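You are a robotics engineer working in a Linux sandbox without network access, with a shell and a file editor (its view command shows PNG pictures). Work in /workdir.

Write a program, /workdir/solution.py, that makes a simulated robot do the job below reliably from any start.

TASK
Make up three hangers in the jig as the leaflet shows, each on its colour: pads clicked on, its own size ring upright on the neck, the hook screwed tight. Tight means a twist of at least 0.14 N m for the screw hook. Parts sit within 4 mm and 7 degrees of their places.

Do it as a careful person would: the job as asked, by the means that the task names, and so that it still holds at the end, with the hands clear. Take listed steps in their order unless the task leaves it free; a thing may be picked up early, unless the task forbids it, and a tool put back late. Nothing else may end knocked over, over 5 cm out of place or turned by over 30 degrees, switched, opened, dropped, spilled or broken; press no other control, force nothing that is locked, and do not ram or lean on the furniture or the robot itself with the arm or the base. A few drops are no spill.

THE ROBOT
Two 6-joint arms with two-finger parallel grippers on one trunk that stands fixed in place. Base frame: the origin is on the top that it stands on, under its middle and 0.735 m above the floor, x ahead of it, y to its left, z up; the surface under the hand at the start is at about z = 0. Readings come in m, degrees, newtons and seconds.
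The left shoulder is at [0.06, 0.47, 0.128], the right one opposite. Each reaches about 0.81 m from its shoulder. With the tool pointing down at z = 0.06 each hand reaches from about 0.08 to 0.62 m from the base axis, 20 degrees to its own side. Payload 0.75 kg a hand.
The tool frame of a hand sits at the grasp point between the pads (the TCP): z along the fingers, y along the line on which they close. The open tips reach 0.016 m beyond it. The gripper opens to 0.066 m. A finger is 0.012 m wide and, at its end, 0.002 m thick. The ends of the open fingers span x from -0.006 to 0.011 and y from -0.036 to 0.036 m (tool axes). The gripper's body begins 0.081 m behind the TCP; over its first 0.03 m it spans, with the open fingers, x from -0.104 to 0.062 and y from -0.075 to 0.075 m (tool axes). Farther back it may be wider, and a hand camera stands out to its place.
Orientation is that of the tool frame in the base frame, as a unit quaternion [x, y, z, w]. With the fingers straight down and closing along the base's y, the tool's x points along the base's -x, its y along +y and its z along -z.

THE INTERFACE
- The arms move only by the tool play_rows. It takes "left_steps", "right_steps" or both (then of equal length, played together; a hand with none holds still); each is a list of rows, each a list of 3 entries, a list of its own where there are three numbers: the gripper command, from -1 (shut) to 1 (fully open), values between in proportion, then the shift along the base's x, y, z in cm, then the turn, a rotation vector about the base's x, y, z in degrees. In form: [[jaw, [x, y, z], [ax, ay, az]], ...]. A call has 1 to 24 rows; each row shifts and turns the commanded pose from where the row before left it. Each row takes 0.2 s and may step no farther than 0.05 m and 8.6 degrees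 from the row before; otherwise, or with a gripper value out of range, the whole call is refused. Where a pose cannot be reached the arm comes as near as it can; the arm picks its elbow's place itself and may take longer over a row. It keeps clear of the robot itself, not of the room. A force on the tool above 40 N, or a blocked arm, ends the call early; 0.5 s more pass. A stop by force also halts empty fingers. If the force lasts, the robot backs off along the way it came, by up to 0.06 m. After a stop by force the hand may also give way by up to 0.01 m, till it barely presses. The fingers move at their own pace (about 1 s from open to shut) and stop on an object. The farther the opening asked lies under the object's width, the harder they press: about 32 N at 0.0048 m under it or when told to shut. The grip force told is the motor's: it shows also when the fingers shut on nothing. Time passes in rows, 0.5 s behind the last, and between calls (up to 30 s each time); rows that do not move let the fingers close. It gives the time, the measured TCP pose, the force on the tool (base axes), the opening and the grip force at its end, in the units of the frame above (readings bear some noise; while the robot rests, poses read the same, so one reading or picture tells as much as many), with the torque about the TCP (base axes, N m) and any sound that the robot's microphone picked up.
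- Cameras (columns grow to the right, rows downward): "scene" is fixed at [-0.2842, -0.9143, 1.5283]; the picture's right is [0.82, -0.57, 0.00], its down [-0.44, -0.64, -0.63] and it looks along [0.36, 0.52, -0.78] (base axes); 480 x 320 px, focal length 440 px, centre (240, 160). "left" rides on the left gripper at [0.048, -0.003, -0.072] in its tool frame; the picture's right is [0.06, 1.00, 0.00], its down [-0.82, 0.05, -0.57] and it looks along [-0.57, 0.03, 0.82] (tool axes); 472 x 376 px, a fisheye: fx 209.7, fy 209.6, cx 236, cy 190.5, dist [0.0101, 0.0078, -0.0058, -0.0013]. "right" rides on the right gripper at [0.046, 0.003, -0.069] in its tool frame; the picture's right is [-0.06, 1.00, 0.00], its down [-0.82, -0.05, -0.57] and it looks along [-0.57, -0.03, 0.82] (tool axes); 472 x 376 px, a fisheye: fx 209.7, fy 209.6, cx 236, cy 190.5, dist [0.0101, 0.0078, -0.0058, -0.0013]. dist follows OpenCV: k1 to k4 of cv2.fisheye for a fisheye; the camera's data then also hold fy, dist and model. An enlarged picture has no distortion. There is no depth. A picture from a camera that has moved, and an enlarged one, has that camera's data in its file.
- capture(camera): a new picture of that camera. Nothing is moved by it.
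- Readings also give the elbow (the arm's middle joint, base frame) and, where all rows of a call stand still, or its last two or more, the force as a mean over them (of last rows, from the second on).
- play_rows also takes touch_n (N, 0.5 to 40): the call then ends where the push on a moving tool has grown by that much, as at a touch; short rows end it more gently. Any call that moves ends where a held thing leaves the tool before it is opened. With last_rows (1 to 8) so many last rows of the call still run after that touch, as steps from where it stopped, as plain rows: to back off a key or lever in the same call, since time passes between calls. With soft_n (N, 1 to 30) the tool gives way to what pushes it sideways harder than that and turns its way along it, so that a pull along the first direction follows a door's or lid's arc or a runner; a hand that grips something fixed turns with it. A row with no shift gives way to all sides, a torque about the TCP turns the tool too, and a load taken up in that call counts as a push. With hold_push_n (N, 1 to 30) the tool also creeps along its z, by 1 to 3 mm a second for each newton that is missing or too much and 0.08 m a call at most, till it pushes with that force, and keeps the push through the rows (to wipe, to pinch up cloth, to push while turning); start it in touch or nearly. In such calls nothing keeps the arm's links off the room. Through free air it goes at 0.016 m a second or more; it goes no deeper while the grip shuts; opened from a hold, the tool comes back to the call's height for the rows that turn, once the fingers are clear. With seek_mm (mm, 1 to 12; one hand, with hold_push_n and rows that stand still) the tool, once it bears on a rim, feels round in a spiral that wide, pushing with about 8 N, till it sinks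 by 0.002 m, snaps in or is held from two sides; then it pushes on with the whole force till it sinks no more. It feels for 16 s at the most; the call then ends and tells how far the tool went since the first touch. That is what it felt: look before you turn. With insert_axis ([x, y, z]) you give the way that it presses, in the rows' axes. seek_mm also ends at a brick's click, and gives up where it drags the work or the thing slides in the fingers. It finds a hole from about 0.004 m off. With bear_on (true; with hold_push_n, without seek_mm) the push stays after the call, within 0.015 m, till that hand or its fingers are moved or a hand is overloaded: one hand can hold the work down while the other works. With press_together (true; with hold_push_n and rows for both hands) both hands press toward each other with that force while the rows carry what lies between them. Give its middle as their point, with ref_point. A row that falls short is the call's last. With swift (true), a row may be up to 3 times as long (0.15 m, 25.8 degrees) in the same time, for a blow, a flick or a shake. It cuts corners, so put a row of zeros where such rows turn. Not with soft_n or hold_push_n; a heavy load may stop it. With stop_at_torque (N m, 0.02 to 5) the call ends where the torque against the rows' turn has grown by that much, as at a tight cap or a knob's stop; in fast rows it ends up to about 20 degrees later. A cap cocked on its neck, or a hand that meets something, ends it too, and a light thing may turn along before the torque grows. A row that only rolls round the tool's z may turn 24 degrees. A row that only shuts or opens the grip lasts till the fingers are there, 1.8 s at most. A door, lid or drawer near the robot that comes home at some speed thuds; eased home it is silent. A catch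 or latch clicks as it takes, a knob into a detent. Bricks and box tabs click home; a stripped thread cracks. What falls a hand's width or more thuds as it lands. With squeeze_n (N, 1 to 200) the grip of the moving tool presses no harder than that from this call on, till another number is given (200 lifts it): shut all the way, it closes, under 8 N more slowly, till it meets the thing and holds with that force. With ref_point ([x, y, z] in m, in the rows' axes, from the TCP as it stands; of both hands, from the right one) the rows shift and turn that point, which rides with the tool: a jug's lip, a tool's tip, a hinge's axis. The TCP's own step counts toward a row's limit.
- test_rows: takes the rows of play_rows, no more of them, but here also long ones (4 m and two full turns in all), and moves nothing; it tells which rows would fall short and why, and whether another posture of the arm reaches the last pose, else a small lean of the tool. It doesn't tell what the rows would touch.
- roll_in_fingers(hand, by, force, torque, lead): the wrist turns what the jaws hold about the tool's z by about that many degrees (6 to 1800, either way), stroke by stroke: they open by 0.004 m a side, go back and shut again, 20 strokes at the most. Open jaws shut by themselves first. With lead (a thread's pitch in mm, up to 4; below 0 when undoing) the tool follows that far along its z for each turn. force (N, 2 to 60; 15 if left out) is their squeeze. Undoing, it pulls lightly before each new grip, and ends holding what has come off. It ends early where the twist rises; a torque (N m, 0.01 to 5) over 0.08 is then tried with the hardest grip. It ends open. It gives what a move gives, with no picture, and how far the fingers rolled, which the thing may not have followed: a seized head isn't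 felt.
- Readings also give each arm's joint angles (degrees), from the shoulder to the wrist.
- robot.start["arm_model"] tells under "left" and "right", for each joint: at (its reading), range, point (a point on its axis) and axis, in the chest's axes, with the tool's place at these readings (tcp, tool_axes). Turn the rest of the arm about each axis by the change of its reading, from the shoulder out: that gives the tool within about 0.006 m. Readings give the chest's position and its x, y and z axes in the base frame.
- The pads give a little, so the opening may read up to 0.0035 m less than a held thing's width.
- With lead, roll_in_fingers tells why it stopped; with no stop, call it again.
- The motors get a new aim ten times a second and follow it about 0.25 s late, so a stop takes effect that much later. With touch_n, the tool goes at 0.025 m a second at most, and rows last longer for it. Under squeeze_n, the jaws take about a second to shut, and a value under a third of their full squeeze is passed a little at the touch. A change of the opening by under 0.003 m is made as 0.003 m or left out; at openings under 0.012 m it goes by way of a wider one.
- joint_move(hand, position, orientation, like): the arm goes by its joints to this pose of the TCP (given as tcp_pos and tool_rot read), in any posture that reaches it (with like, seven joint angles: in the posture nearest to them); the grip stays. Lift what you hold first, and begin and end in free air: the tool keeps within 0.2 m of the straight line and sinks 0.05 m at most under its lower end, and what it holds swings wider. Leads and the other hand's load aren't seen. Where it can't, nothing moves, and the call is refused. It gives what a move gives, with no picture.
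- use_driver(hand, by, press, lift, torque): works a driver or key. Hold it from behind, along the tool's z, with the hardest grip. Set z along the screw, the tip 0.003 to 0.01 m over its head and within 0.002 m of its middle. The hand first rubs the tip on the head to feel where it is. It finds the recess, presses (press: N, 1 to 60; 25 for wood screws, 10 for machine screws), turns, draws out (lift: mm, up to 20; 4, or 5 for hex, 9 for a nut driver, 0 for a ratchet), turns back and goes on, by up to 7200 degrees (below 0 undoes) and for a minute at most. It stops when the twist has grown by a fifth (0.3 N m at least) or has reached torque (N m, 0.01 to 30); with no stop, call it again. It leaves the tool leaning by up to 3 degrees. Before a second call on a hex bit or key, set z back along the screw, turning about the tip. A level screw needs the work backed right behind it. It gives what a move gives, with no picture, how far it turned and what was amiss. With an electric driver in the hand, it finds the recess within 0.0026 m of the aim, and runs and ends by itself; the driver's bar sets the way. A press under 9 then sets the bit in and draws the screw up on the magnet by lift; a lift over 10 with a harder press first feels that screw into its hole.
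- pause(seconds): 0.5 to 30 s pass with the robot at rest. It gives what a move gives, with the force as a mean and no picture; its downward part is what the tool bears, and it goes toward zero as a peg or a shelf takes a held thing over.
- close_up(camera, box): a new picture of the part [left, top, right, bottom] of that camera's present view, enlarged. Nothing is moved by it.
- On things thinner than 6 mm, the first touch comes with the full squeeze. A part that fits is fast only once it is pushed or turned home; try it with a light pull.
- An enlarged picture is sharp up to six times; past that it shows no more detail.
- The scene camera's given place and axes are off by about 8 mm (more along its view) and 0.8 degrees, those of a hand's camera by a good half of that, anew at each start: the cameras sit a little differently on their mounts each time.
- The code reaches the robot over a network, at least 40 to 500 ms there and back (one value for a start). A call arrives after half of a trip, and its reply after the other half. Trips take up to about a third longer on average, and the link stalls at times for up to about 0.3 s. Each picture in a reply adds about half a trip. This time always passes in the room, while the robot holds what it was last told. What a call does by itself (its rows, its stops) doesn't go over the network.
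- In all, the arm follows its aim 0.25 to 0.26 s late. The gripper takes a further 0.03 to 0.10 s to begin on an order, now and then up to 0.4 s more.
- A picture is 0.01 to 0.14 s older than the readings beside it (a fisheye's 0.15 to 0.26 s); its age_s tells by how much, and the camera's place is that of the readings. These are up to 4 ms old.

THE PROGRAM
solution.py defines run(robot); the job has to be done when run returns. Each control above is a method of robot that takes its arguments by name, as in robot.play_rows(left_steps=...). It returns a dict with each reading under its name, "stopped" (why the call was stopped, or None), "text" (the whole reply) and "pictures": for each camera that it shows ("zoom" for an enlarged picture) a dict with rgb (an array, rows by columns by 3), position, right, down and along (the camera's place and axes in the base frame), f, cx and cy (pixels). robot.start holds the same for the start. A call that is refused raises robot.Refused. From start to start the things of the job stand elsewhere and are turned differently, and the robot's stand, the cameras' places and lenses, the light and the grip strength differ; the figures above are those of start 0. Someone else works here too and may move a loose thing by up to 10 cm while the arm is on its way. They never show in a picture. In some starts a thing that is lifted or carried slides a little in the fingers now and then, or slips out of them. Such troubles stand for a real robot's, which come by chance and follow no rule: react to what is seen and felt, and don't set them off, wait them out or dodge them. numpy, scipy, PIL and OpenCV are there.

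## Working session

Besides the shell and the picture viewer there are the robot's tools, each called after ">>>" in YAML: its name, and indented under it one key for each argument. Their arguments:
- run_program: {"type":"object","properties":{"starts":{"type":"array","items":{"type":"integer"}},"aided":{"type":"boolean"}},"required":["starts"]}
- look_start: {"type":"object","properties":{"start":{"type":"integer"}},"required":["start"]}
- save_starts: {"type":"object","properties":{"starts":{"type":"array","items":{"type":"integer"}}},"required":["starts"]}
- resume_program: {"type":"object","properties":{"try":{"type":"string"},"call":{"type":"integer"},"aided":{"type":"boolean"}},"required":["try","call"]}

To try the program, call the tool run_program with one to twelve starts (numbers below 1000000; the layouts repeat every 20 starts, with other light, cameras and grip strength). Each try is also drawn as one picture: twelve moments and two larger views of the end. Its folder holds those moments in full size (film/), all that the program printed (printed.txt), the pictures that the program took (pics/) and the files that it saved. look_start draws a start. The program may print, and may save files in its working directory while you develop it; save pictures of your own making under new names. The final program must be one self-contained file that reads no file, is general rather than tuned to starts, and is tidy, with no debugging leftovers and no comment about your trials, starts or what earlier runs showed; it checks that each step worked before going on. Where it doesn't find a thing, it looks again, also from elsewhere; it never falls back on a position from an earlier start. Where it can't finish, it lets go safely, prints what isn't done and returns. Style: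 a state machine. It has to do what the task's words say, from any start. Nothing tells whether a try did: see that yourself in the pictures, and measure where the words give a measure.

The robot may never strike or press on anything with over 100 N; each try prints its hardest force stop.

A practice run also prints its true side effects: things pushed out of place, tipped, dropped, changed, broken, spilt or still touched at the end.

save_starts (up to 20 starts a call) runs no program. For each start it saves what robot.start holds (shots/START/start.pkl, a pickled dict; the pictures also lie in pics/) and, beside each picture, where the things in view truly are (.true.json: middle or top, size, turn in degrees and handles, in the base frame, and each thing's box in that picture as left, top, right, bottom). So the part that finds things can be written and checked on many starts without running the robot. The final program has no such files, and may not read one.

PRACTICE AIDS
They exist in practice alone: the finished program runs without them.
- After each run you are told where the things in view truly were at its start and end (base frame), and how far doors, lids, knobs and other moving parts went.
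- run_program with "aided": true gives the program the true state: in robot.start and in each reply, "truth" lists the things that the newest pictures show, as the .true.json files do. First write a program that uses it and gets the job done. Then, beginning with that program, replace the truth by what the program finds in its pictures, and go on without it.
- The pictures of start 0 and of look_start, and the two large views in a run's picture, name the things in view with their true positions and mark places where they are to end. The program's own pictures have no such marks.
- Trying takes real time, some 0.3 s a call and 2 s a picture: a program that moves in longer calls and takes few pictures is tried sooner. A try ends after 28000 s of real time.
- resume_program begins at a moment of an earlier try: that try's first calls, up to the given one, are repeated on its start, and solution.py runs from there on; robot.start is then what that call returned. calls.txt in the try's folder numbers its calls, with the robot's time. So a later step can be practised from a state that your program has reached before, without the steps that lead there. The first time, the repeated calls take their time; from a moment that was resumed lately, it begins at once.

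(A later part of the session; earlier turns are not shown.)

>>> run_program:
  starts: [128,129,110,122,116,131,133,134,135,136,137,138]
  aided: true

```text
start 128: the program ran to its end; ended at 1827 s after 1119 calls; force stops 0; side effects: none; picture: runs/095_start128/film.png
truly, at the start (base frame, m): yellow hanger middle [0.37, 0.367, 0.055], turned 0.0 degrees; yellow size ring middle [0.296, -0.327, 0.019], turned -29.0 degrees; red hanger middle [0.37, 0.429, 0.055], turned 0.0 degrees; red size ring middle [0.201, -0.331, 0.014], turned -39.0 degrees; blue hanger middle [0.37, 0.305, 0.055], turned 0.0 degrees; blue size ring middle [0.543, -0.205, 0.014], turned -63.0 degrees; screw hook middle [0.521, 0.055, 0.013], turned -115.0 degrees; shoulder pad middle [0.215, 0.153, 0.022], turned 79.0 degrees; shoulder pad middle [0.358, -0.345, 0.017], turned -146.0 degrees; screw hook middle [0.373, -0.255, 0.018], turned -117.0 degrees; shoulder pad middle [0.434, -0.344, 0.017], turned 168.0 degrees; shoulder pad middle [0.188, -0.015, 0.017], turned 63.0 degrees; screw hook middle [0.506, -0.288, 0.018], turned -45.0 degrees; shoulder pad middle [0.314, -0.262, 0.022], turned -37.0 degrees; shoulder pad middle [0.196, -0.245, 0.018], turned 171.0 degrees; hanger jig middle [0.37, 0.09, 0.027], turned -90.0 degrees
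truly, at the end (base frame, m): yellow hanger middle [0.291, 0.09, 0.075], turned -90.0 degrees; yellow size ring middle [0.29, 0.09, 0.111], turned -107.0 degrees; red hanger middle [0.371, 0.09, 0.075], turned 90.0 degrees; red size ring middle [0.371, 0.09, 0.111], turned 136.0 degrees; blue hanger middle [0.451, 0.089, 0.075], turned 90.0 degrees; blue size ring middle [0.452, 0.089, 0.111], turned -53.0 degrees; screw hook middle [0.451, 0.089, 0.15], turned 87.0 degrees; shoulder pad middle [0.452, 0.203, 0.059], turned -90.0 degrees; shoulder pad middle [0.451, -0.025, 0.059], turned 90.0 degrees; screw hook middle [0.371, 0.09, 0.15], turned 89.0 degrees; shoulder pad middle [0.291, -0.024, 0.059], turned -90.0 degrees; shoulder pad middle [0.372, 0.204, 0.059], turned 90.0 degrees; screw hook middle [0.291, 0.09, 0.15], turned 94.0 degrees; shoulder pad middle [0.291, 0.204, 0.059], turned -90.0 degrees; shoulder pad middle [0.371, -0.024, 0.059], turned 90.0 degrees; yellow rain smock middle [0.401, -0.585, 0.034], its own corners (two of the hem, then the upper outer ends) [[0.368, -0.594, 0.006], [0.352, -0.61, 0.007], [0.397, -0.695, 0.005], [0.321, -0.495, 0.005]], the middle of its top edge [0.539, -0.62, 0.005], 25% lying open

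start 129: the program ran to its end; ended at 3209 s after 2188 calls; force stops 0; side effects: none; picture: runs/095_start129/film.png
truly, at the start (base frame, m): yellow hanger middle [0.47, 0.4, 0.051], turned 177.0 degrees; yellow size ring middle [0.547, -0.246, 0.013], turned 8.0 degrees; red hanger middle [0.421, 0.513, 0.051], turned 22.0 degrees; red size ring middle [0.218, -0.182, 0.019], turned -38.0 degrees; blue hanger middle [0.37, 0.305, 0.055], turned 0.0 degrees; blue size ring middle [0.427, -0.171, 0.019], turned 149.0 degrees; screw hook middle [0.554, -0.336, 0.011], turned -147.0 degrees; shoulder pad middle [0.293, -0.158, 0.022], turned 145.0 degrees; shoulder pad middle [0.513, -0.173, 0.022], turned -37.0 degrees; screw hook middle [0.523, -0.036, 0.018], turned 86.0 degrees; shoulder pad middle [0.381, -0.274, 0.022], turned -142.0 degrees; shoulder pad middle [0.251, -0.355, 0.011], turned -7.0 degrees; screw hook middle [0.469, -0.333, 0.014], turned 65.0 degrees; shoulder pad middle [0.313, -0.343, 0.017], turned 74.0 degrees; shoulder pad middle [0.314, -0.237, 0.022], turned 25.0 degrees; hanger jig middle [0.37, 0.09, 0.027], turned -90.0 degrees
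truly, at the end (base frame, m): yellow hanger middle [0.26, 0.064, 0.038], turned 91.0 degrees; yellow size ring middle [0.292, 0.064, 0.053], turned 67.0 degrees; red hanger middle [0.371, 0.091, 0.075], turned -90.0 degrees; red size ring middle [0.371, 0.091, 0.111], turned 0.0 degrees; blue hanger middle [0.451, 0.091, 0.075], turned 90.0 degrees; blue size ring middle [0.45, 0.092, 0.111], turned -127.0 degrees; screw hook middle [0.371, 0.091, 0.15], turned 89.0 degrees; shoulder pad middle [0.452, 0.205, 0.059], turned 90.0 degrees; shoulder pad middle [0.247, -0.051, 0.03], turned -89.0 degrees; screw hook middle [0.157, 0.097, 0.007], turned 163.0 degrees; shoulder pad middle [0.372, 0.205, 0.059], turned 90.0 degrees; shoulder pad middle [0.371, -0.023, 0.059], turned -90.0 degrees; screw hook middle [0.451, 0.091, 0.15], turned 90.0 degrees; shoulder pad middle [0.45, -0.023, 0.059], turned -90.0 degrees; shoulder pad middle [0.243, 0.177, 0.03], turned -89.0 degrees; yellow rain smock middle [0.401, -0.585, 0.034], its own corners (two of the hem, then the upper outer ends) [[0.368, -0.594, 0.006], [0.352, -0.61, 0.007], [0.397, -0.695, 0.005], [0.321, -0.495, 0.005]], the middle of its top edge [0.539, -0.62, 0.005], 25% lying open

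start 110: the program ran to its end; ended at 1689 s after 1135 calls; force stops 0; side effects: none; picture: runs/095_start110/film.png
truly, at the start (base frame, m): yellow hanger middle [0.351, 0.39, 0.055], turned 178.0 degrees; yellow size ring middle [0.496, -0.308, 0.019], turned -71.0 degrees; red hanger middle [0.356, 0.515, 0.051], turned 156.0 degrees; red size ring middle [0.313, -0.221, 0.019], turned 145.0 degrees; blue hanger middle [0.37, 0.305, 0.055], turned 0.0 degrees; blue size ring middle [0.362, -0.252, 0.019], turned 89.0 degrees; screw hook middle [0.193, -0.22, 0.013], turned -118.0 degrees; shoulder pad middle [0.221, -0.347, 0.017], turned -24.0 degrees; shoulder pad middle [0.21, 0.055, 0.022], turned 8.0 degrees; screw hook middle [0.352, -0.335, 0.013], turned 6.0 degrees; shoulder pad middle [0.521, 0.006, 0.022], turned -71.0 degrees; shoulder pad middle [0.209, -0.038, 0.022], turned -144.0 degrees; screw hook middle [0.296, -0.128, 0.018], turned -51.0 degrees; shoulder pad middle [0.468, -0.103, 0.022], turned -163.0 degrees; shoulder pad middle [0.241, -0.143, 0.022], turned -87.0 degrees; hanger jig middle [0.37, 0.09, 0.027], turned -90.0 degrees
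truly, at the end (base frame, m): yellow hanger middle [0.291, 0.091, 0.075], turned 90.0 degrees; yellow size ring middle [0.29, 0.091, 0.111], turned 38.0 degrees; red hanger middle [0.371, 0.091, 0.075], turned -90.0 degrees; red size ring middle [0.371, 0.091, 0.111], turned -68.0 degrees; blue hanger middle [0.451, 0.089, 0.075], turned 90.0 degrees; blue size ring middle [0.451, 0.089, 0.111], turned -169.0 degrees; screw hook middle [0.291, 0.091, 0.15], turned 91.0 degrees; shoulder pad middle [0.29, -0.023, 0.059], turned 90.0 degrees; shoulder pad middle [0.451, 0.203, 0.059], turned 90.0 degrees; screw hook middle [0.451, 0.089, 0.15], turned 90.0 degrees; shoulder pad middle [0.291, 0.205, 0.059], turned 90.0 degrees; shoulder pad middle [0.371, 0.205, 0.059], turned 89.0 degrees; screw hook middle [0.371, 0.091, 0.15], turned 89.0 degrees; shoulder pad middle [0.37, -0.023, 0.059], turned -90.0 degrees; shoulder pad middle [0.45, -0.025, 0.059], turned 90.0 degrees; yellow rain smock middle [0.401, -0.585, 0.034], its own corners (two of the hem, then the upper outer ends) [[0.368, -0.594, 0.006], [0.352, -0.61, 0.007], [0.397, -0.695, 0.005], [0.321, -0.495, 0.005]], the middle of its top edge [0.539, -0.62, 0.005], 25% lying open

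start 122: the program ran to its end; ended at 2844 s after 1655 calls; force stops 0; side effects: none; picture: runs/095_start122/film.png
truly, at the start (base frame, m): yellow hanger middle [0.37, 0.367, 0.055], turned 0.0 degrees; yellow size ring middle [0.267, -0.168, 0.019], turned -102.0 degrees; red hanger middle [0.364, 0.46, 0.055], turned -177.0 degrees; red size ring middle [0.194, -0.227, 0.013], turned 153.0 degrees; blue hanger middle [0.37, 0.305, 0.055], turned 0.0 degrees; blue size ring middle [0.363, -0.121, 0.019], turned 115.0 degrees; screw hook middle [0.496, -0.225, 0.018], turned -93.0 degrees; shoulder pad middle [0.308, -0.296, 0.022], turned 175.0 degrees; shoulder pad middle [0.522, 0.089, 0.022], turned -103.0 degrees; screw hook middle [0.421, -0.267, 0.018], turned -179.0 degrees; shoulder pad middle [0.196, -0.054, 0.019], turned -149.0 degrees; shoulder pad middle [0.299, -0.109, 0.022], turned 51.0 degrees; screw hook middle [0.478, -0.331, 0.012], turned -155.0 degrees; shoulder pad middle [0.216, -0.285, 0.022], turned 107.0 degrees; shoulder pad middle [0.196, -0.164, 0.017], turned 80.0 degrees; hanger jig middle [0.37, 0.09, 0.027], turned -90.0 degrees
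truly, at the end (base frame, m): yellow hanger middle [0.291, 0.089, 0.075], turned -90.0 degrees; yellow size ring middle [0.291, 0.089, 0.111], turned -56.0 degrees; red hanger middle [0.371, 0.09, 0.075], turned -90.0 degrees; red size ring middle [0.371, 0.089, 0.111], turned 49.0 degrees; blue hanger middle [0.451, 0.09, 0.075], turned 90.0 degrees; blue size ring middle [0.452, 0.089, 0.111], turned 69.0 degrees; screw hook middle [0.291, 0.089, 0.15], turned -88.0 degrees; shoulder pad middle [0.451, -0.024, 0.059], turned 90.0 degrees; shoulder pad middle [0.452, 0.204, 0.059], turned 90.0 degrees; screw hook middle [0.451, 0.09, 0.15], turned 90.0 degrees; shoulder pad middle [0.372, 0.204, 0.059], turned -90.0 degrees; shoulder pad middle [0.371, -0.024, 0.059], turned 90.0 degrees; screw hook middle [0.371, 0.09, 0.15], turned 89.0 degrees; shoulder pad middle [0.291, -0.025, 0.059], turned 89.0 degrees; shoulder pad middle [0.292, 0.203, 0.059], turned 90.0 degrees; yellow rain smock middle [0.401, -0.585, 0.034], its own corners (two of the hem, then the upper outer ends) [[0.368, -0.594, 0.006], [0.352, -0.61, 0.007], [0.397, -0.695, 0.005], [0.321, -0.495, 0.005]], the middle of its top edge [0.539, -0.62, 0.005], 25% lying open

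start 116: the program ran to its end; ended at 1645 s after 1094 calls; force stops 0; side effects: none; picture: runs/095_start116/film.png
truly, at the start (base frame, m): yellow hanger middle [0.441, 0.26, 0.055], turned 180.0 degrees; yellow size ring middle [0.391, -0.386, 0.019], turned -37.0 degrees; red hanger middle [0.336, 0.354, 0.055], turned 178.0 degrees; red size ring middle [0.225, -0.186, 0.019], turned 55.0 degrees; blue hanger middle [0.37, 0.205, 0.055], turned 0.0 degrees; blue size ring middle [0.546, -0.44, 0.008], turned -26.0 degrees; screw hook middle [0.517, -0.16, 0.016], turned 110.0 degrees; shoulder pad middle [0.196, -0.133, 0.019], turned -166.0 degrees; shoulder pad middle [0.259, -0.31, 0.022], turned -72.0 degrees; screw hook middle [0.522, -0.279, 0.016], turned 149.0 degrees; shoulder pad middle [0.425, -0.279, 0.022], turned 101.0 degrees; shoulder pad middle [0.193, -0.251, 0.017], turned -67.0 degrees; screw hook middle [0.322, -0.205, 0.018], turned 53.0 degrees; shoulder pad middle [0.215, -0.444, 0.017], turned -93.0 degrees; shoulder pad middle [0.292, -0.438, 0.019], turned -128.0 degrees; hanger jig middle [0.37, -0.01, 0.027], turned -90.0 degrees
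truly, at the end (base frame, m): yellow hanger middle [0.291, -0.008, 0.075], turned 90.0 degrees; yellow size ring middle [0.29, -0.008, 0.111], turned -113.0 degrees; red hanger middle [0.371, -0.008, 0.075], turned -90.0 degrees; red size ring middle [0.37, -0.008, 0.111], turned 156.0 degrees; blue hanger middle [0.451, -0.008, 0.075], turned -90.0 degrees; blue size ring middle [0.45, -0.008, 0.111], turned 84.0 degrees; screw hook middle [0.291, -0.008, 0.15], turned 90.0 degrees; shoulder pad middle [0.37, -0.122, 0.059], turned 90.0 degrees; shoulder pad middle [0.371, 0.106, 0.059], turned 90.0 degrees; screw hook middle [0.371, -0.008, 0.15], turned 89.0 degrees; shoulder pad middle [0.451, 0.106, 0.059], turned -90.0 degrees; shoulder pad middle [0.45, -0.122, 0.059], turned 90.0 degrees; screw hook middle [0.451, -0.008, 0.15], turned 88.0 degrees; shoulder pad middle [0.29, -0.122, 0.059], turned 90.0 degrees; shoulder pad middle [0.291, 0.106, 0.059], turned 90.0 degrees; yellow rain smock middle [0.401, -0.685, 0.034], its own corners (two of the hem, then the upper outer ends) [[0.368, -0.694, 0.006], [0.352, -0.71, 0.007], [0.397, -0.795, 0.005], [0.321, -0.595, 0.005]], the middle of its top edge [0.539, -0.72, 0.005], 25% lying open

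start 131: the program ran to its end; ended at 1864 s after 1190 calls; force stops 0; side effects: none; picture: runs/095_start131/film.png
truly, at the start (base frame, m): yellow hanger middle [0.37, 0.367, 0.055], turned 0.0 degrees; yellow size ring middle [0.379, -0.248, 0.019], turned -3.0 degrees; red hanger middle [0.447, 0.495, 0.051], turned -145.0 degrees; red size ring middle [0.524, 0.03, 0.019], turned -143.0 degrees; blue hanger middle [0.37, 0.305, 0.055], turned 0.0 degrees; blue size ring middle [0.219, -0.044, 0.019], turned 127.0 degrees; screw hook middle [0.271, -0.282, 0.018], turned 160.0 degrees; shoulder pad middle [0.191, -0.118, 0.017], turned -27.0 degrees; shoulder pad middle [0.437, -0.314, 0.022], turned -63.0 degrees; screw hook middle [0.377, -0.13, 0.018], turned -120.0 degrees; shoulder pad middle [0.28, -0.342, 0.017], turned 149.0 degrees; shoulder pad middle [0.404, -0.199, 0.022], turned -164.0 degrees; screw hook middle [0.295, -0.215, 0.018], turned -153.0 degrees; shoulder pad middle [0.202, -0.189, 0.017], turned -78.0 degrees; shoulder pad middle [0.369, -0.326, 0.022], turned 140.0 degrees; hanger jig middle [0.37, 0.09, 0.027], turned -90.0 degrees
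truly, at the end (base frame, m): yellow hanger middle [0.291, 0.091, 0.075], turned -90.0 degrees; yellow size ring middle [0.291, 0.091, 0.111], turned -59.0 degrees; red hanger middle [0.371, 0.09, 0.075], turned 90.0 degrees; red size ring middle [0.37, 0.09, 0.111], turned 3.0 degrees; blue hanger middle [0.451, 0.091, 0.075], turned 90.0 degrees; blue size ring middle [0.452, 0.091, 0.111], turned 167.0 degrees; screw hook middle [0.291, 0.09, 0.15], turned 38.0 degrees; shoulder pad middle [0.451, -0.023, 0.059], turned -90.0 degrees; shoulder pad middle [0.451, 0.205, 0.059], turned -90.0 degrees; screw hook middle [0.451, 0.091, 0.15], turned 89.0 degrees; shoulder pad middle [0.291, -0.023, 0.059], turned -90.0 degrees; shoulder pad middle [0.371, 0.204, 0.059], turned 90.0 degrees; screw hook middle [0.371, 0.09, 0.15], turned 88.0 degrees; shoulder pad middle [0.371, -0.024, 0.059], turned 90.0 degrees; shoulder pad middle [0.291, 0.205, 0.059], turned 90.0 degrees; yellow rain smock middle [0.401, -0.585, 0.034], its own corners (two of the hem, then the upper outer ends) [[0.368, -0.594, 0.006], [0.352, -0.61, 0.007], [0.397, -0.695, 0.005], [0.321, -0.495, 0.005]], the middle of its top edge [0.539, -0.62, 0.005], 25% lying open

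start 133: the program ran to its end; ended at 1903 s after 1295 calls; force stops 0; side effects: none; picture: runs/095_start133/film.png
truly, at the start (base frame, m): yellow hanger middle [0.37, 0.367, 0.055], turned 0.0 degrees; yellow size ring middle [0.215, -0.044, 0.019], turned 52.0 degrees; red hanger middle [0.459, 0.429, 0.053], turned -173.0 degrees; red size ring middle [0.354, -0.151, 0.019], turned -19.0 degrees; blue hanger middle [0.37, 0.305, 0.055], turned 0.0 degrees; blue size ring middle [0.216, 0.017, 0.019], turned -60.0 degrees; screw hook middle [0.443, -0.145, 0.018], turned -169.0 degrees; shoulder pad middle [0.222, 0.097, 0.022], turned 76.0 degrees; shoulder pad middle [0.247, -0.099, 0.022], turned 170.0 degrees; screw hook middle [0.244, -0.34, 0.011], turned 102.0 degrees; shoulder pad middle [0.495, -0.343, 0.018], turned 137.0 degrees; shoulder pad middle [0.193, -0.207, 0.017], turned -107.0 degrees; screw hook middle [0.541, -0.269, 0.012], turned -32.0 degrees; shoulder pad middle [0.296, -0.179, 0.022], turned 88.0 degrees; shoulder pad middle [0.318, -0.313, 0.022], turned 22.0 degrees; hanger jig middle [0.37, 0.09, 0.027], turned -90.0 degrees
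truly, at the end (base frame, m): yellow hanger middle [0.291, 0.09, 0.075], turned -90.0 degrees; yellow size ring middle [0.29, 0.09, 0.111], turned 74.0 degrees; red hanger middle [0.371, 0.091, 0.075], turned 90.0 degrees; red size ring middle [0.37, 0.091, 0.111], turned -53.0 degrees; blue hanger middle [0.451, 0.09, 0.075], turned 90.0 degrees; blue size ring middle [0.451, 0.089, 0.111], turned 14.0 degrees; screw hook middle [0.451, 0.089, 0.15], turned 90.0 degrees; shoulder pad middle [0.451, 0.204, 0.059], turned -90.0 degrees; shoulder pad middle [0.371, 0.205, 0.059], turned 90.0 degrees; screw hook middle [0.291, 0.09, 0.15], turned 88.0 degrees; shoulder pad middle [0.29, -0.024, 0.059], turned -91.0 degrees; shoulder pad middle [0.291, 0.204, 0.059], turned -90.0 degrees; screw hook middle [0.371, 0.091, 0.15], turned 90.0 degrees; shoulder pad middle [0.37, -0.023, 0.059], turned -90.0 degrees; shoulder pad middle [0.45, -0.024, 0.059], turned -90.0 degrees; yellow rain smock middle [0.401, -0.585, 0.034], its own corners (two of the hem, then the upper outer ends) [[0.368, -0.594, 0.006], [0.352, -0.61, 0.007], [0.397, -0.695, 0.005], [0.321, -0.495, 0.005]], the middle of its top edge [0.539, -0.62, 0.005], 25% lying open

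start 134: the program ran to its end; ended at 1653 s after 1089 calls; force stops 0; side effects: none; picture: runs/095_start134/film.png
truly, at the start (base frame, m): yellow hanger middle [0.372, 0.429, 0.051], turned 158.0 degrees; yellow size ring middle [0.547, -0.257, 0.013], turned -57.0 degrees; red hanger middle [0.432, 0.302, 0.055], turned -12.0 degrees; red size ring middle [0.214, -0.089, 0.019], turned 137.0 degrees; blue hanger middle [0.37, 0.205, 0.055], turned 0.0 degrees; blue size ring middle [0.449, -0.383, 0.019], turned 131.0 degrees; screw hook middle [0.292, -0.295, 0.018], turned -149.0 degrees; shoulder pad middle [0.195, -0.34, 0.018], turned 158.0 degrees; shoulder pad middle [0.386, -0.371, 0.022], turned 124.0 degrees; screw hook middle [0.47, -0.444, 0.013], turned 17.0 degrees; shoulder pad middle [0.346, -0.439, 0.017], turned -13.0 degrees; shoulder pad middle [0.196, -0.259, 0.019], turned -134.0 degrees; screw hook middle [0.507, -0.329, 0.017], turned 49.0 degrees; shoulder pad middle [0.233, -0.418, 0.022], turned -3.0 degrees; shoulder pad middle [0.199, -0.178, 0.017], turned -81.0 degrees; hanger jig middle [0.37, -0.01, 0.027], turned -90.0 degrees
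truly, at the end (base frame, m): yellow hanger middle [0.291, -0.008, 0.075], turned 90.0 degrees; yellow size ring middle [0.29, -0.009, 0.111], turned -10.0 degrees; red hanger middle [0.371, -0.01, 0.075], turned 90.0 degrees; red size ring middle [0.37, -0.011, 0.111], turned 76.0 degrees; blue hanger middle [0.451, -0.009, 0.075], turned -90.0 degrees; blue size ring middle [0.45, -0.008, 0.111], turned -116.0 degrees; screw hook middle [0.451, -0.009, 0.15], turned 88.0 degrees; shoulder pad middle [0.37, -0.124, 0.059], turned 90.0 degrees; shoulder pad middle [0.451, 0.105, 0.059], turned -90.0 degrees; screw hook middle [0.371, -0.01, 0.15], turned 89.0 degrees; shoulder pad middle [0.29, -0.122, 0.059], turned 90.0 degrees; shoulder pad middle [0.371, 0.104, 0.059], turned 90.0 degrees; screw hook middle [0.291, -0.008, 0.15], turned 90.0 degrees; shoulder pad middle [0.291, 0.106, 0.059], turned -90.0 degrees; shoulder pad middle [0.45, -0.123, 0.059], turned 90.0 degrees; yellow rain smock middle [0.401, -0.685, 0.034], its own corners (two of the hem, then the upper outer ends) [[0.368, -0.694, 0.006], [0.352, -0.71, 0.007], [0.397, -0.795, 0.005], [0.321, -0.595, 0.005]], the middle of its top edge [0.539, -0.72, 0.005], 25% lying open

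start 135: the program ran to its end; ended at 1694 s after 1055 calls; force stops 0; side effects: none; picture: runs/095_start135/film.png
truly, at the start (base frame, m): yellow hanger middle [0.37, 0.267, 0.055], turned 0.0 degrees; yellow size ring middle [0.544, -0.257, 0.014], turned -134.0 degrees; red hanger middle [0.37, 0.329, 0.055], turned 0.0 degrees; red size ring middle [0.511, -0.064, 0.019], turned -35.0 degrees; blue hanger middle [0.316, 0.175, 0.055], turned -6.0 degrees; blue size ring middle [0.356, -0.457, 0.008], turned -109.0 degrees; screw hook middle [0.254, -0.324, 0.018], turned -75.0 degrees; shoulder pad middle [0.255, -0.22, 0.022], turned -90.0 degrees; shoulder pad middle [0.211, -0.104, 0.022], turned 104.0 degrees; screw hook middle [0.485, -0.293, 0.056], turned -55.0 degrees; shoulder pad middle [0.195, -0.282, 0.017], turned -123.0 degrees; shoulder pad middle [0.45, -0.374, 0.022], turned 89.0 degrees; screw hook middle [0.323, -0.21, 0.018], turned 146.0 degrees; shoulder pad middle [0.25, -0.417, 0.022], turned 76.0 degrees; shoulder pad middle [0.365, -0.366, 0.022], turned -15.0 degrees; hanger jig middle [0.37, -0.01, 0.027], turned -90.0 degrees
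truly, at the end (base frame, m): yellow hanger middle [0.29, -0.008, 0.075], turned -90.0 degrees; yellow size ring middle [0.29, -0.007, 0.111], turned -11.0 degrees; red hanger middle [0.37, -0.008, 0.075], turned 90.0 degrees; red size ring middle [0.369, -0.009, 0.111], turned -49.0 degrees; blue hanger middle [0.45, -0.008, 0.075], turned -90.0 degrees; blue size ring middle [0.449, -0.009, 0.111], turned 40.0 degrees; screw hook middle [0.29, -0.008, 0.15], turned 90.0 degrees; shoulder pad middle [0.451, 0.106, 0.059], turned -90.0 degrees; shoulder pad middle [0.29, -0.122, 0.059], turned -91.0 degrees; screw hook middle [0.45, -0.008, 0.15], turned -88.0 degrees; shoulder pad middle [0.45, -0.122, 0.059], turned 90.0 degrees; shoulder pad middle [0.37, -0.122, 0.059], turned 89.0 degrees; screw hook middle [0.37, -0.008, 0.15], turned 89.0 degrees; shoulder pad middle [0.291, 0.106, 0.059], turned -90.0 degrees; shoulder pad middle [0.371, 0.106, 0.059], turned 90.0 degrees; yellow rain smock middle [0.401, -0.685, 0.034], its own corners (two of the hem, then the upper outer ends) [[0.368, -0.694, 0.006], [0.352, -0.71, 0.007], [0.397, -0.795, 0.005], [0.321, -0.594, 0.005]], the middle of its top edge [0.539, -0.72, 0.005], 25% lying open

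start 136: the program ran to its end; ended at 1833 s after 1314 calls; force stops 0; side effects: none; picture: runs/095_start136/film.png
truly, at the start (base frame, m): yellow hanger middle [0.441, 0.26, 0.055], turned 180.0 degrees; yellow size ring middle [0.391, -0.386, 0.019], turned -37.0 degrees; red hanger middle [0.336, 0.354, 0.055], turned 178.0 degrees; red size ring middle [0.225, -0.186, 0.019], turned 55.0 degrees; blue hanger middle [0.37, 0.205, 0.055], turned 0.0 degrees; blue size ring middle [0.546, -0.44, 0.008], turned -26.0 degrees; screw hook middle [0.517, -0.16, 0.016], turned 110.0 degrees; shoulder pad middle [0.196, -0.133, 0.019], turned -166.0 degrees; shoulder pad middle [0.259, -0.31, 0.022], turned -72.0 degrees; screw hook middle [0.522, -0.279, 0.016], turned 149.0 degrees; shoulder pad middle [0.425, -0.279, 0.022], turned 101.0 degrees; shoulder pad middle [0.193, -0.251, 0.017], turned -67.0 degrees; screw hook middle [0.322, -0.205, 0.018], turned 53.0 degrees; shoulder pad middle [0.215, -0.444, 0.017], turned -93.0 degrees; shoulder pad middle [0.292, -0.438, 0.019], turned -128.0 degrees; hanger jig middle [0.37, -0.01, 0.027], turned -90.0 degrees
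truly, at the end (base frame, m): yellow hanger middle [0.291, -0.008, 0.075], turned 90.0 degrees; yellow size ring middle [0.29, -0.008, 0.111], turned 161.0 degrees; red hanger middle [0.371, -0.008, 0.075], turned -90.0 degrees; red size ring middle [0.371, -0.009, 0.111], turned -79.0 degrees; blue hanger middle [0.451, -0.008, 0.075], turned -90.0 degrees; blue size ring middle [0.45, -0.008, 0.111], turned 78.0 degrees; screw hook middle [0.371, -0.008, 0.15], turned 90.0 degrees; shoulder pad middle [0.371, 0.106, 0.059], turned 90.0 degrees; shoulder pad middle [0.45, -0.122, 0.059], turned 90.0 degrees; screw hook middle [0.291, -0.008, 0.15], turned 90.0 degrees; shoulder pad middle [0.451, 0.106, 0.059], turned -90.0 degrees; shoulder pad middle [0.371, -0.122, 0.059], turned 90.0 degrees; screw hook middle [0.451, -0.009, 0.15], turned 88.0 degrees; shoulder pad middle [0.29, -0.122, 0.059], turned 90.0 degrees; shoulder pad middle [0.292, 0.106, 0.059], turned 90.0 degrees; yellow rain smock middle [0.401, -0.685, 0.034], its own corners (two of the hem, then the upper outer ends) [[0.368, -0.694, 0.006], [0.352, -0.71, 0.007], [0.397, -0.795, 0.005], [0.321, -0.595, 0.005]], the middle of its top edge [0.539, -0.72, 0.005], 25% lying open

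start 137: the program ran to its end; ended at 2379 s after 1420 calls; force stops 3, the hardest at 49 N; side effects: none; picture: runs/095_start137/film.png
truly, at the start (base frame, m): yellow hanger middle [0.37, 0.367, 0.055], turned 0.0 degrees; yellow size ring middle [0.308, -0.327, 0.019], turned 132.0 degrees; red hanger middle [0.37, 0.429, 0.055], turned 0.0 degrees; red size ring middle [0.525, 0.129, 0.019], turned 83.0 degrees; blue hanger middle [0.37, 0.305, 0.055], turned 0.0 degrees; blue size ring middle [0.207, -0.101, 0.019], turned 165.0 degrees; screw hook middle [0.187, 0.038, 0.012], turned 149.0 degrees; shoulder pad middle [0.267, -0.214, 0.022], turned 89.0 degrees; shoulder pad middle [0.48, -0.328, 0.022], turned 64.0 degrees; screw hook middle [0.406, -0.146, 0.018], turned -101.0 degrees; shoulder pad middle [0.478, -0.162, 0.022], turned 77.0 degrees; shoulder pad middle [0.197, -0.334, 0.017], turned -162.0 degrees; screw hook middle [0.197, -0.271, 0.011], turned 171.0 degrees; shoulder pad middle [0.327, -0.207, 0.022], turned 141.0 degrees; shoulder pad middle [0.39, -0.31, 0.022], turned -127.0 degrees; hanger jig middle [0.37, 0.09, 0.027], turned -90.0 degrees
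truly, at the end (base frame, m): yellow hanger middle [0.291, 0.089, 0.075], turned -90.0 degrees; yellow size ring middle [0.29, 0.089, 0.111], turned -2.0 degrees; red hanger middle [0.372, 0.091, 0.075], turned 90.0 degrees; red size ring middle [0.371, 0.091, 0.111], turned 48.0 degrees; blue hanger middle [0.451, 0.09, 0.075], turned 90.0 degrees; blue size ring middle [0.452, 0.09, 0.111], turned -160.0 degrees; screw hook middle [0.451, 0.09, 0.15], turned 89.0 degrees; shoulder pad middle [0.451, -0.024, 0.059], turned -90.0 degrees; shoulder pad middle [0.452, 0.204, 0.059], turned -90.0 degrees; screw hook middle [0.372, 0.091, 0.15], turned 32.0 degrees; shoulder pad middle [0.371, -0.023, 0.059], turned 90.0 degrees; shoulder pad middle [0.291, -0.025, 0.059], turned 90.0 degrees; screw hook middle [0.291, 0.089, 0.15], turned 86.0 degrees; shoulder pad middle [0.292, 0.203, 0.059], turned -90.0 degrees; shoulder pad middle [0.372, 0.205, 0.059], turned -90.0 degrees; yellow rain smock middle [0.401, -0.585, 0.034], its own corners (two of the hem, then the upper outer ends) [[0.368, -0.594, 0.006], [0.352, -0.61, 0.007], [0.397, -0.695, 0.005], [0.321, -0.495, 0.005]], the middle of its top edge [0.539, -0.62, 0.005], 25% lying open

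start 138: the program ran to its end; ended at 1796 s after 1192 calls; force stops 0; side effects: none; picture: runs/095_start138/film.png
truly, at the start (base frame, m): yellow hanger middle [0.384, 0.415, 0.051], turned 171.0 degrees; yellow size ring middle [0.377, -0.334, 0.019], turned 104.0 degrees; red hanger middle [0.37, 0.329, 0.055], turned 0.0 degrees; red size ring middle [0.378, -0.236, 0.019], turned -94.0 degrees; blue hanger middle [0.35, 0.206, 0.055], turned 168.0 degrees; blue size ring middle [0.192, -0.226, 0.012], turned -26.0 degrees; screw hook middle [0.545, -0.298, 0.012], turned -45.0 degrees; shoulder pad middle [0.209, -0.013, 0.022], turned 130.0 degrees; shoulder pad middle [0.262, -0.445, 0.017], turned 157.0 degrees; screw hook middle [0.508, -0.438, 0.01], turned 122.0 degrees; shoulder pad middle [0.306, -0.367, 0.022], turned 46.0 degrees; shoulder pad middle [0.211, -0.287, 0.022], turned -16.0 degrees; screw hook middle [0.405, -0.432, 0.013], turned -35.0 degrees; shoulder pad middle [0.263, -0.221, 0.022], turned 111.0 degrees; shoulder pad middle [0.199, -0.375, 0.02], turned 23.0 degrees; hanger jig middle [0.37, -0.01, 0.027], turned -90.0 degrees
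truly, at the end (base frame, m): yellow hanger middle [0.291, -0.009, 0.075], turned 90.0 degrees; yellow size ring middle [0.291, -0.009, 0.111], turned -108.0 degrees; red hanger middle [0.371, -0.008, 0.075], turned 90.0 degrees; red size ring middle [0.37, -0.008, 0.111], turned -151.0 degrees; blue hanger middle [0.451, -0.008, 0.075], turned 90.0 degrees; blue size ring middle [0.45, -0.009, 0.111], turned -172.0 degrees; screw hook middle [0.371, -0.008, 0.15], turned 90.0 degrees; shoulder pad middle [0.452, 0.106, 0.059], turned 90.0 degrees; shoulder pad middle [0.29, -0.123, 0.059], turned 89.0 degrees; screw hook middle [0.291, -0.009, 0.15], turned 90.0 degrees; shoulder pad middle [0.45, -0.122, 0.059], turned -90.0 degrees; shoulder pad middle [0.292, 0.105, 0.059], turned -91.0 degrees; screw hook middle [0.451, -0.008, 0.15], turned 88.0 degrees; shoulder pad middle [0.371, 0.106, 0.059], turned -90.0 degrees; shoulder pad middle [0.37, -0.122, 0.059], turned -90.0 degrees; yellow rain smock middle [0.401, -0.685, 0.034], its own corners (two of the hem, then the upper outer ends) [[0.368, -0.694, 0.006], [0.352, -0.71, 0.007], [0.397, -0.795, 0.005], [0.321, -0.595, 0.005]], the middle of its top edge [0.539, -0.72, 0.005], 25% lying open
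```

```bash
cd /workdir; for s in 128 129 110 122 116 131 133 134 135 136 137 138; do echo "== $s"; grep -E "HOOK|swivel|TROUBLE|END|STOP" runs/095_start$s/trace.txt | cut -c1-170; done
```

```text
== 128
  HOOK start_thread hook of the blue hanger yaw -1.0 h 5.7
    swivel 13 left [2.0, -4.3, 7.3] 0.0183
  HOOK leave hook of the blue hanger yaw -13.6 h 5.9
  HOOK screw hook of the blue hanger yaw -12.4 blue hanger z75.0 y90.0 t0 | screw hook z156.0 y74.0 t0
  HOOK start_thread hook of the red hanger yaw 1.0 h 5.4
    swivel 9 right [-1.2, -9.7, 4.8] 0.0183
  HOOK leave hook of the red hanger yaw -7.8 h 5.0
  HOOK screw hook of the red hanger yaw -8.4 red hanger z75.0 y90.0 t0 | screw hook z156.0 y80.0 t0
  HOOK start_thread hook of the yellow hanger yaw 4.1 h 5.7
    swivel 13 left [-0.2, -0.1, 9.2] 0.0183
  HOOK leave hook of the yellow hanger yaw -8.3 h 5.8
  HOOK screw hook of the yellow hanger yaw -8.7 yellow hanger z75.0 y-90.0 t0 | screw hook z156.0 y81.0 t0
END t1827 calls 1119 cpu 83 troubles 0
== 129
  HOOK start_thread hook of the blue hanger yaw 0.7 h 5.9
    swivel 13 left [1.8, -2.9, 9.5] 0.0185
  HOOK leave hook of the blue hanger yaw -12.3 h 5.7
  HOOK screw hook of the blue hanger yaw -12.2 blue hanger z75.0 y90.0 t0 | screw hook z156.0 y78.0 t0
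  HOOK start_thread hook of the red hanger yaw -0.7 h 4.6
    swivel 13 right [-1.9, -11.3, 2.9] 0.0183
  HOOK leave hook of the red hanger yaw -12.7 h -0.6
  TROUBLE the hook of the red hanger is not where it was put
  HOOK start_thread hook of the red hanger yaw -1.3 h 5.8
    swivel 13 left [1.0, -2.2, 9.7] 0.0183
  HOOK leave hook of the red hanger yaw -14.2 h 5.6
  HOOK screw hook of the red hanger yaw -13.2 red hanger z75.0 y-90.0 t0 | screw hook z156.0 y77.0 t0
  HOOK start_thread hook of the yellow hanger yaw 0.2 h 4.3
    swivel 13 left [2.6, -6.1, -1.2] 0.0183
  HOOK leave hook of the yellow hanger yaw -12.1 h -9.7
  TROUBLE the hook of the yellow hanger is not where it was put
  TROUBLE the yellow hanger is not in the jig
END t3209 calls 2188 cpu 280 troubles 3
== 110
  HOOK start_thread hook of the blue hanger yaw 0.2 h 7.0
  HOOK leave hook of the blue hanger yaw 0.2 h 7.0
  HOOK screw hook of the blue hanger yaw 0.5 blue hanger z75.0 y90.0 t0 | screw hook z156.0 y90.0 t0
  HOOK start_thread hook of the red hanger yaw -0.2 h 5.4
    swivel 9 right [-2.5, -8.9, 5.6] 0.0182
  HOOK leave hook of the red hanger yaw -8.1 h 5.3
  HOOK screw hook of the red hanger yaw -8.0 red hanger z75.0 y-90.0 t0 | screw hook z156.0 y81.0 t0
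  HOOK start_thread hook of the yellow hanger yaw 1.1 h 5.8
    swivel 13 left [-0.6, 0.6, 8.3] 0.0182
  HOOK leave hook of the yellow hanger yaw -10.9 h 5.7
  HOOK screw hook of the yellow hanger yaw -11.6 yellow hanger z75.0 y90.0 t0 | screw hook z156.0 y79.0 t0
END t1689 calls 1135 cpu 78 troubles 0
== 122
  HOOK start_thread hook of the blue hanger yaw 0.2 h 6.2
    swivel 13 left [2.0, -2.5, 6.5] 0.0182
  HOOK leave hook of the blue hanger yaw -12.9 h 5.8
  HOOK screw hook of the blue hanger yaw -13.2 blue hanger z75.0 y90.0 t0 | screw hook z156.0 y77.0 t0
  HOOK start_thread hook of the red hanger yaw -0.7 h 5.6
    swivel 13 right [-1.4, -10.0, 5.0] 0.0182
  HOOK leave hook of the red hanger yaw -13.3 h 5.4
  HOOK screw hook of the red hanger yaw -12.8 red hanger z75.0 y-90.0 t0 | screw hook z156.0 y77.0 t0
  HOOK start_thread hook of the yellow hanger yaw -0.3 h 6.5
    swivel 13 left [0.0, -2.9, 7.5] 0.0162
  HOOK leave hook of the yellow hanger yaw -13.4 h 5.7
  TROUBLE the hook of the yellow hanger is not where it was put
  HOOK start_thread hook of the yellow hanger yaw 0.3 h 5.4
    swivel 13 left [-2.1, -0.4, 6.3] 0.0182
  HOOK leave hook of the yellow hanger yaw -12.1 h 5.0
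  HOOK screw hook of the yellow hanger yaw -12.5 yellow hanger z75.0 y-90.0 t0 | screw hook z156.0 y-101.0 t0
END t2844 calls 1655 cpu 207 troubles 1
== 116
  HOOK start_thread hook of the blue hanger yaw 0.5 h 5.9
    swivel 13 right [-3.4, -7.7, 6.0] 0.0182
  HOOK leave hook of the blue hanger yaw -11.8 h 5.8
  HOOK screw hook of the blue hanger yaw -13.0 blue hanger z75.0 y-90.0 t0 | screw hook z156.0 y75.0 t0
  HOOK start_thread hook of the red hanger yaw -0.3 h 5.8
    swivel 13 right [-1.6, -6.6, 6.9] 0.0179
  HOOK leave hook of the red hanger yaw -13.0 h 5.4
  HOOK screw hook of the red hanger yaw -13.4 red hanger z75.0 y-90.0 t0 | screw hook z156.0 y77.0 t0
  HOOK start_thread hook of the yellow hanger yaw 0.4 h 5.5
    swivel 13 right [-1.2, -7.1, 6.3] 0.0182
  HOOK leave hook of the yellow hanger yaw -12.0 h 5.5
  HOOK screw hook of the yellow hanger yaw -12.8 yellow hanger z75.0 y90.0 t0 | screw hook z156.0 y78.0 t0
END t1645 calls 1094 cpu 73 troubles 0
== 131
  HOOK start_thread hook of the blue hanger yaw -0.5 h 6.0
    swivel 13 left [2.7, -2.6, 8.3] 0.0183
  HOOK leave hook of the blue hanger yaw -12.7 h 5.8
  HOOK screw hook of the blue hanger yaw -14.7 blue hanger z75.0 y90.0 t0 | screw hook z156.0 y77.0 t0
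  HOOK start_thread hook of the red hanger yaw -0.6 h 5.7
    swivel 9 right [-2.4, -9.0, 4.9] 0.0183
  HOOK leave hook of the red hanger yaw -9.4 h 5.6
  HOOK screw hook of the red hanger yaw -9.3 red hanger z75.0 y90.0 t0 | screw hook z156.0 y80.0 t0
  HOOK start_thread hook of the yellow hanger yaw -0.1 h 6.3
    swivel 13 left [-0.2, -0.4, 11.3] 0.0183
  HOOK leave hook of the yellow hanger yaw -12.3 h 6.0
  HOOK screw hook of the yellow hanger yaw -15.5 yellow hanger z75.0 y-90.0 t1 | screw hook z156.0 y75.0 t1
END t1864 calls 1190 cpu 88 troubles 0
== 133
  HOOK start_thread hook of the blue hanger yaw -0.0 h 6.2
    swivel 13 left [2.3, -2.2, 10.5] 0.0183
  HOOK leave hook of the blue hanger yaw -13.2 h 5.9
  HOOK screw hook of the blue hanger yaw -13.1 blue hanger z75.0 y90.0 t0 | screw hook z156.0 y77.0 t0
  HOOK start_thread hook of the red hanger yaw 1.3 h 5.8
    swivel 13 right [-0.6, -8.1, 4.3] 0.0183
  HOOK leave hook of the red hanger yaw -10.9 h 5.8
  HOOK screw hook of the red hanger yaw -11.4 red hanger z75.0 y90.0 t0 | screw hook z156.0 y78.0 t0
  HOOK start_thread hook of the yellow hanger yaw -1.0 h 5.8
    swivel 13 left [-0.5, -0.4, 10.1] 0.0181
  HOOK leave hook of the yellow hanger yaw -13.5 h 5.5
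  HOOK screw hook of the yellow hanger yaw -13.6 yellow hanger z75.0 y-90.0 t0 | screw hook z156.0 y76.0 t0
END t1903 calls 1295 cpu 105 troubles 0
== 134
  HOOK start_thread hook of the blue hanger yaw 0.2 h 6.3
    swivel 13 right [-3.0, -8.1, 6.0] 0.0182
  HOOK leave hook of the blue hanger yaw -12.2 h 6.4
  HOOK screw hook of the blue hanger yaw -13.5 blue hanger z75.0 y-90.0 t0 | screw hook z156.0 y76.0 t0
  HOOK start_thread hook of the red hanger yaw -0.8 h 6.0
    swivel 13 right [-2.1, -9.7, 6.7] 0.0182
  HOOK leave hook of the red hanger yaw -13.2 h 5.8
  HOOK screw hook of the red hanger yaw -13.3 red hanger z75.0 y90.0 t0 | screw hook z156.0 y77.0 t0
  HOOK start_thread hook of the yellow hanger yaw 0.0 h 5.9
    swivel 13 right [-1.5, -6.6, 6.8] 0.0182
  HOOK leave hook of the yellow hanger yaw -12.3 h 5.8
  HOOK screw hook of the yellow hanger yaw -12.5 yellow hanger z75.0 y90.0 t0 | screw hook z156.0 y78.0 t0
END t1653 calls 1089 cpu 71 troubles 0
== 135
  HOOK start_thread hook of the blue hanger yaw 0.4 h 6.0
    swivel 13 right [-3.0, -7.3, 5.9] 0.0186
  HOOK leave hook of the blue hanger yaw -12.0 h 6.0
  HOOK screw hook of the blue hanger yaw -8.1 blue hanger z75.0 y-90.0 t0 | screw hook z156.0 y-100.0 t0
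  HOOK start_thread hook of the red hanger yaw -1.0 h 6.0
    swivel 13 right [-1.4, -7.1, 7.1] 0.0183
  HOOK leave hook of the red hanger yaw -13.5 h 5.9
  HOOK screw hook of the red hanger yaw -13.3 red hanger z75.0 y90.0 t0 | screw hook z156.0 y76.0 t0
  TROUBLE the hook is not in the fingers
  HOOK start_thread hook of the yellow hanger yaw 0.1 h 5.7
    swivel 13 right [-2.1, -7.9, 7.4] 0.0183
  HOOK leave hook of the yellow hanger yaw -11.9 h 5.6
  HOOK screw hook of the yellow hanger yaw -12.1 yellow hanger z75.0 y-90.0 t0 | screw hook z156.0 y78.0 t0
END t1694 calls 1055 cpu 65 troubles 1
== 136
  TROUBLE the left pad of the yellow hanger is off by 1.1 mm and 8 degrees
  HOOK start_thread hook of the blue hanger yaw 0.2 h 5.9
    swivel 13 right [-3.6, -7.4, 5.0] 0.0182
  HOOK leave hook of the blue hanger yaw -12.1 h 6.0
  HOOK screw hook of the blue hanger yaw -13.3 blue hanger z75.0 y-90.0 t0 | screw hook z156.0 y76.0 t0
  HOOK start_thread hook of the red hanger yaw 0.1 h 5.7
    swivel 13 right [-2.7, -7.9, 6.7] 0.0182
  HOOK leave hook of the red hanger yaw -12.3 h 5.5
  HOOK screw hook of the red hanger yaw -12.8 red hanger z75.0 y-90.0 t0 | screw hook z156.0 y77.0 t0
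  HOOK start_thread hook of the yellow hanger yaw 0.5 h 5.4
    swivel 13 right [-1.0, -5.6, 4.1] 0.0178
  HOOK leave hook of the yellow hanger yaw -11.9 h 5.2
  HOOK screw hook of the yellow hanger yaw -12.5 yellow hanger z75.0 y90.0 t0 | screw hook z156.0 y78.0 t0
END t1833 calls 1314 cpu 93 troubles 1
== 137
  TROUBLE the pad does not hang as it was taken
  HOOK start_thread hook of the blue hanger yaw -0.0 h 6.2
  HOOK leave hook of the blue hanger yaw -0.0 h 6.1
  HOOK screw hook of the blue hanger yaw -0.6 blue hanger z75.0 y90.0 t0 | screw hook z156.0 y89.0 t0
  TROUBLE the hook does not enter
  TROUBLE the hook does not enter
  HOOK start_thread hook of the red hanger yaw 0.3 h 8.0
  HOOK leave hook of the red hanger yaw 0.3 h 7.9
  HOOK screw hook of the red hanger yaw -58.6 red hanger z75.0 y90.0 t1 | screw hook z156.0 y32.0 t1
  HOOK start_thread hook of the yellow hanger yaw -0.0 h 7.3
    swivel 13 left [-0.8, -1.2, 9.0] 0.0182
  HOOK leave hook of the yellow hanger yaw -12.4 h 5.0
  HOOK screw hook of the yellow hanger yaw -15.1 yellow hanger z75.0 y-90.0 t0 | screw hook z156.0 y74.0 t0
END t2379 calls 1420 cpu 97 troubles 3
== 138
  HOOK start_thread hook of the blue hanger yaw -0.2 h 6.0
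    swivel 13 right [-2.6, -5.5, 6.5] 0.018
  HOOK leave hook of the blue hanger yaw -12.3 h 5.9
  HOOK screw hook of the blue hanger yaw -13.0 blue hanger z75.0 y90.0 t0 | screw hook z156.0 y76.0 t0
  HOOK start_thread hook of the red hanger yaw -0.4 h 5.8
    swivel 13 right [-2.1, -6.4, 6.5] 0.0183
  HOOK leave hook of the red hanger yaw -12.4 h 6.1
  HOOK screw hook of the red hanger yaw -12.2 red hanger z75.0 y90.0 t0 | screw hook z156.0 y78.0 t0
  HOOK start_thread hook of the yellow hanger yaw 0.6 h 5.6
    swivel 13 right [-0.1, -7.5, 7.3] 0.0183
  HOOK leave hook of the yellow hanger yaw -11.5 h 5.5
  HOOK screw hook of the yellow hanger yaw -11.8 yellow hanger z75.0 y90.0 t0 | screw hook z156.0 y78.0 t0
END t1796 calls 1192 cpu 79 troubles 0
```

```bash
cd /workdir; grep -n "HOOK start_thread" runs/095_start129/trace.txt; awk '/HOOK start_thread hook of the red/{c++} {a[NR]=$0} END{}' runs/095_start129/trace.txt; n=$(grep -n "HOOK start_thread hook of the red" runs/095_start129/trace.txt | head -1 | cut -d: -f1); sed -n "$((n-45)),$((n+30))p" runs/095_start129/trace.txt | cut -c1-200
```

```text
398:  HOOK start_thread hook of the blue hanger yaw 0.7 h 5.9
462:  HOOK start_thread hook of the red hanger yaw -0.7 h 4.6
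516:  HOOK start_thread hook of the red hanger yaw -1.3 h 5.8
602:  HOOK start_thread hook of the yellow hanger yaw 0.2 h 4.3
    twist -93>94 False 0.0048
    twist -90>97 False 0.0055
    twist -88>100 False 0.0057
    ! 792 stopped in row 19 (left hand): the torque grew by the amount asked; the commanded pose is now the measured one
    twist -84>55 True 0.0032
797 t1172 choose
797 t1172 review
    v165 follow 0.88 [80.8  0.9 31. ] lean 0.1
802 t1178 choose
802 t1178 check
    v166 follow 0.89 [80.6  0.9 31. ] lean 0.0
    v167 hook ok 0.44/282 at [ 80.3   0.9 143.6] tilt 0 moved 0.4/1
804 t1178 choose
  > hook of the red hanger right cost 7.5 final from [ 188. -432.   11.] lean 26 cpu 0
804 t1178 approach
    bearings False 0.0
    bearings False 0.0
    v168 hook ok 0.68/292 at [ 188.5 -431.2   10.5] tilt 88 moved 1.3/1
812 t1192 grasp
    v169 hook ok 0.81/252 at [ 190.1 -430.7   46.4] tilt 87 moved 0.1/2
818 t1200 carry
822 t1211 insert
    v170 hook ok 0.59/253 at [ -6.1   2.5 178.4] tilt 1 moved 0.8/2
    v171 follow 0.67 [-0.1  0.4 31. ] lean 0.0
    peck [ 0.8  1.1 11.7] [0.4, 4.3, 9.0] 0.0183
    v172 hook ok 0.53/254 at [ -1.6  -0.3 176.5] tilt 0 moved 0.1/0
    v173 hook ok 0.48/254 at [ -1.7  -0.3 176.5] tilt 0 moved 0.2/0
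    v174 follow 0.59 [ 0.5  0.2 31.1] lean 7.3
    peck [-2.2  1.5 11.3] [-1.8, 1.4, 8.6] 0.0183
    v175 hook ok 0.51/254 at [-18.5   0.6 174.6] tilt 7 moved 0.2/0
    v176 hook ok 0.46/255 at [-20.    0.3 174.5] tilt 4 moved 2.5/3
    v177 follow 0.00 [ 0.5  0.2 31.1] lean 7.3
    peck [-1.2  1.3 11.3] [-1.6, 0.9, 8.0] 0.0183
    v178 hook ok 0.49/254 at [-17.5  -1.1 173.2] tilt 7 moved 0.1/0
    v179 hook ok 0.41/256 at [-17.5  -1.1 173.2] tilt 7 moved 0.1/0
    v180 follow 0.00 [ 0.5  0.2 31.1] lean 7.3
    peck [-2.3  1.6 11. ] [-1.3, 0.2, 7.4] 0.0183
    v181 hook ok 0.54/252 at [-18.3   0.8 174.7] tilt 7 moved 0.1/0
    v182 hook ok 0.46/252 at [-18.4   0.8 174.8] tilt 7 moved 0.1/0
    v183 follow 0.00 [ 0.5  0.2 31.1] lean 7.3
    peck [-1.9  0.9  4.5] [-1.7, -4.5, 4.3] 0.0183
    v184 hook ok 0.54/252 at [-15.8   0.8 146.8] tilt 6 moved 0.7/1
    v185 hook ok 0.42/252 at [-15.8   0.8 146.8] tilt 6 moved 0.8/1
    peck [-2.6  1.   4.3] [-1.7, -4.5, 4.3] 0.0183
851 t1243 start_thread
  HOOK start_thread hook of the red hanger yaw -0.7 h 4.6
    shift [-10.2   1.7 125. ] [-0.9, -4.3, 5.1]
    swivel 13 right [-1.9, -11.3, 2.9] 0.0183
853 t1246 leave
  HOOK leave hook of the red hanger yaw -12.7 h -0.6
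855 t1249 check
    v186 follow 0.99 [-0.2  0.7 31. ] lean 0.0
    v187 hook NO 0.30/249 at [  0.5   0.9 151.8] tilt 0 moved 2.8/125
    v188 follow 0.90 [ 0.1  1.  31. ] lean 0.1
    v189 hook NO 0.16/289 at [ -0.4  -1.7 145.9] tilt 4 moved 4.7/4
    v190 follow 0.82 [-0.3  1.5 31. ] lean 0.1
    v191 hook NO 0.12/294 at [  1.    3.2 148. ] tilt 1 moved 2.4/6
    v192 follow 0.83 [ 0.   0.7 31. ] lean 0.1
    v193 hook NO 0.13/299 at [  1.   -1.5 146.6] tilt 4 moved 4.1/6
    v194 follow 0.77 [-0.   0.6 31. ] lean 0.0
    v195 hook NO 0.12/284 at [  0.2  -2.4 147.8] tilt 6 moved 5.3/7
  TROUBLE the hook of the red hanger is not where it was put
check: the hook of the red hanger is not where it was put
888 t1294 recover
889 t1297 survey
    v196 follow 0.82 [ 0.2  0.8 31. ] lean 0.0
    v197 hook NO 0.28/57 at [17.4 66.2 45.3] tilt 79 moved 101.2/79
    v198 hook ok 0.69/286 at [-36.1 -21.6  38.4] tilt 97 moved 4.4/34
902 t1310 choose
902 t1310 make_room
902 t1310 choose
902 t1310 review
    v199 follow 0.86 [-0.2  0.8 31. ] lean 0.0
907 t1317 choose
  > hook of the red hanger left cost 16.2 rest [-201.5  -11.9   13.2] [ 57 -99 -85] from [-36. -22.  38.] lean 7 cpu 2
907 t1317 approach
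```

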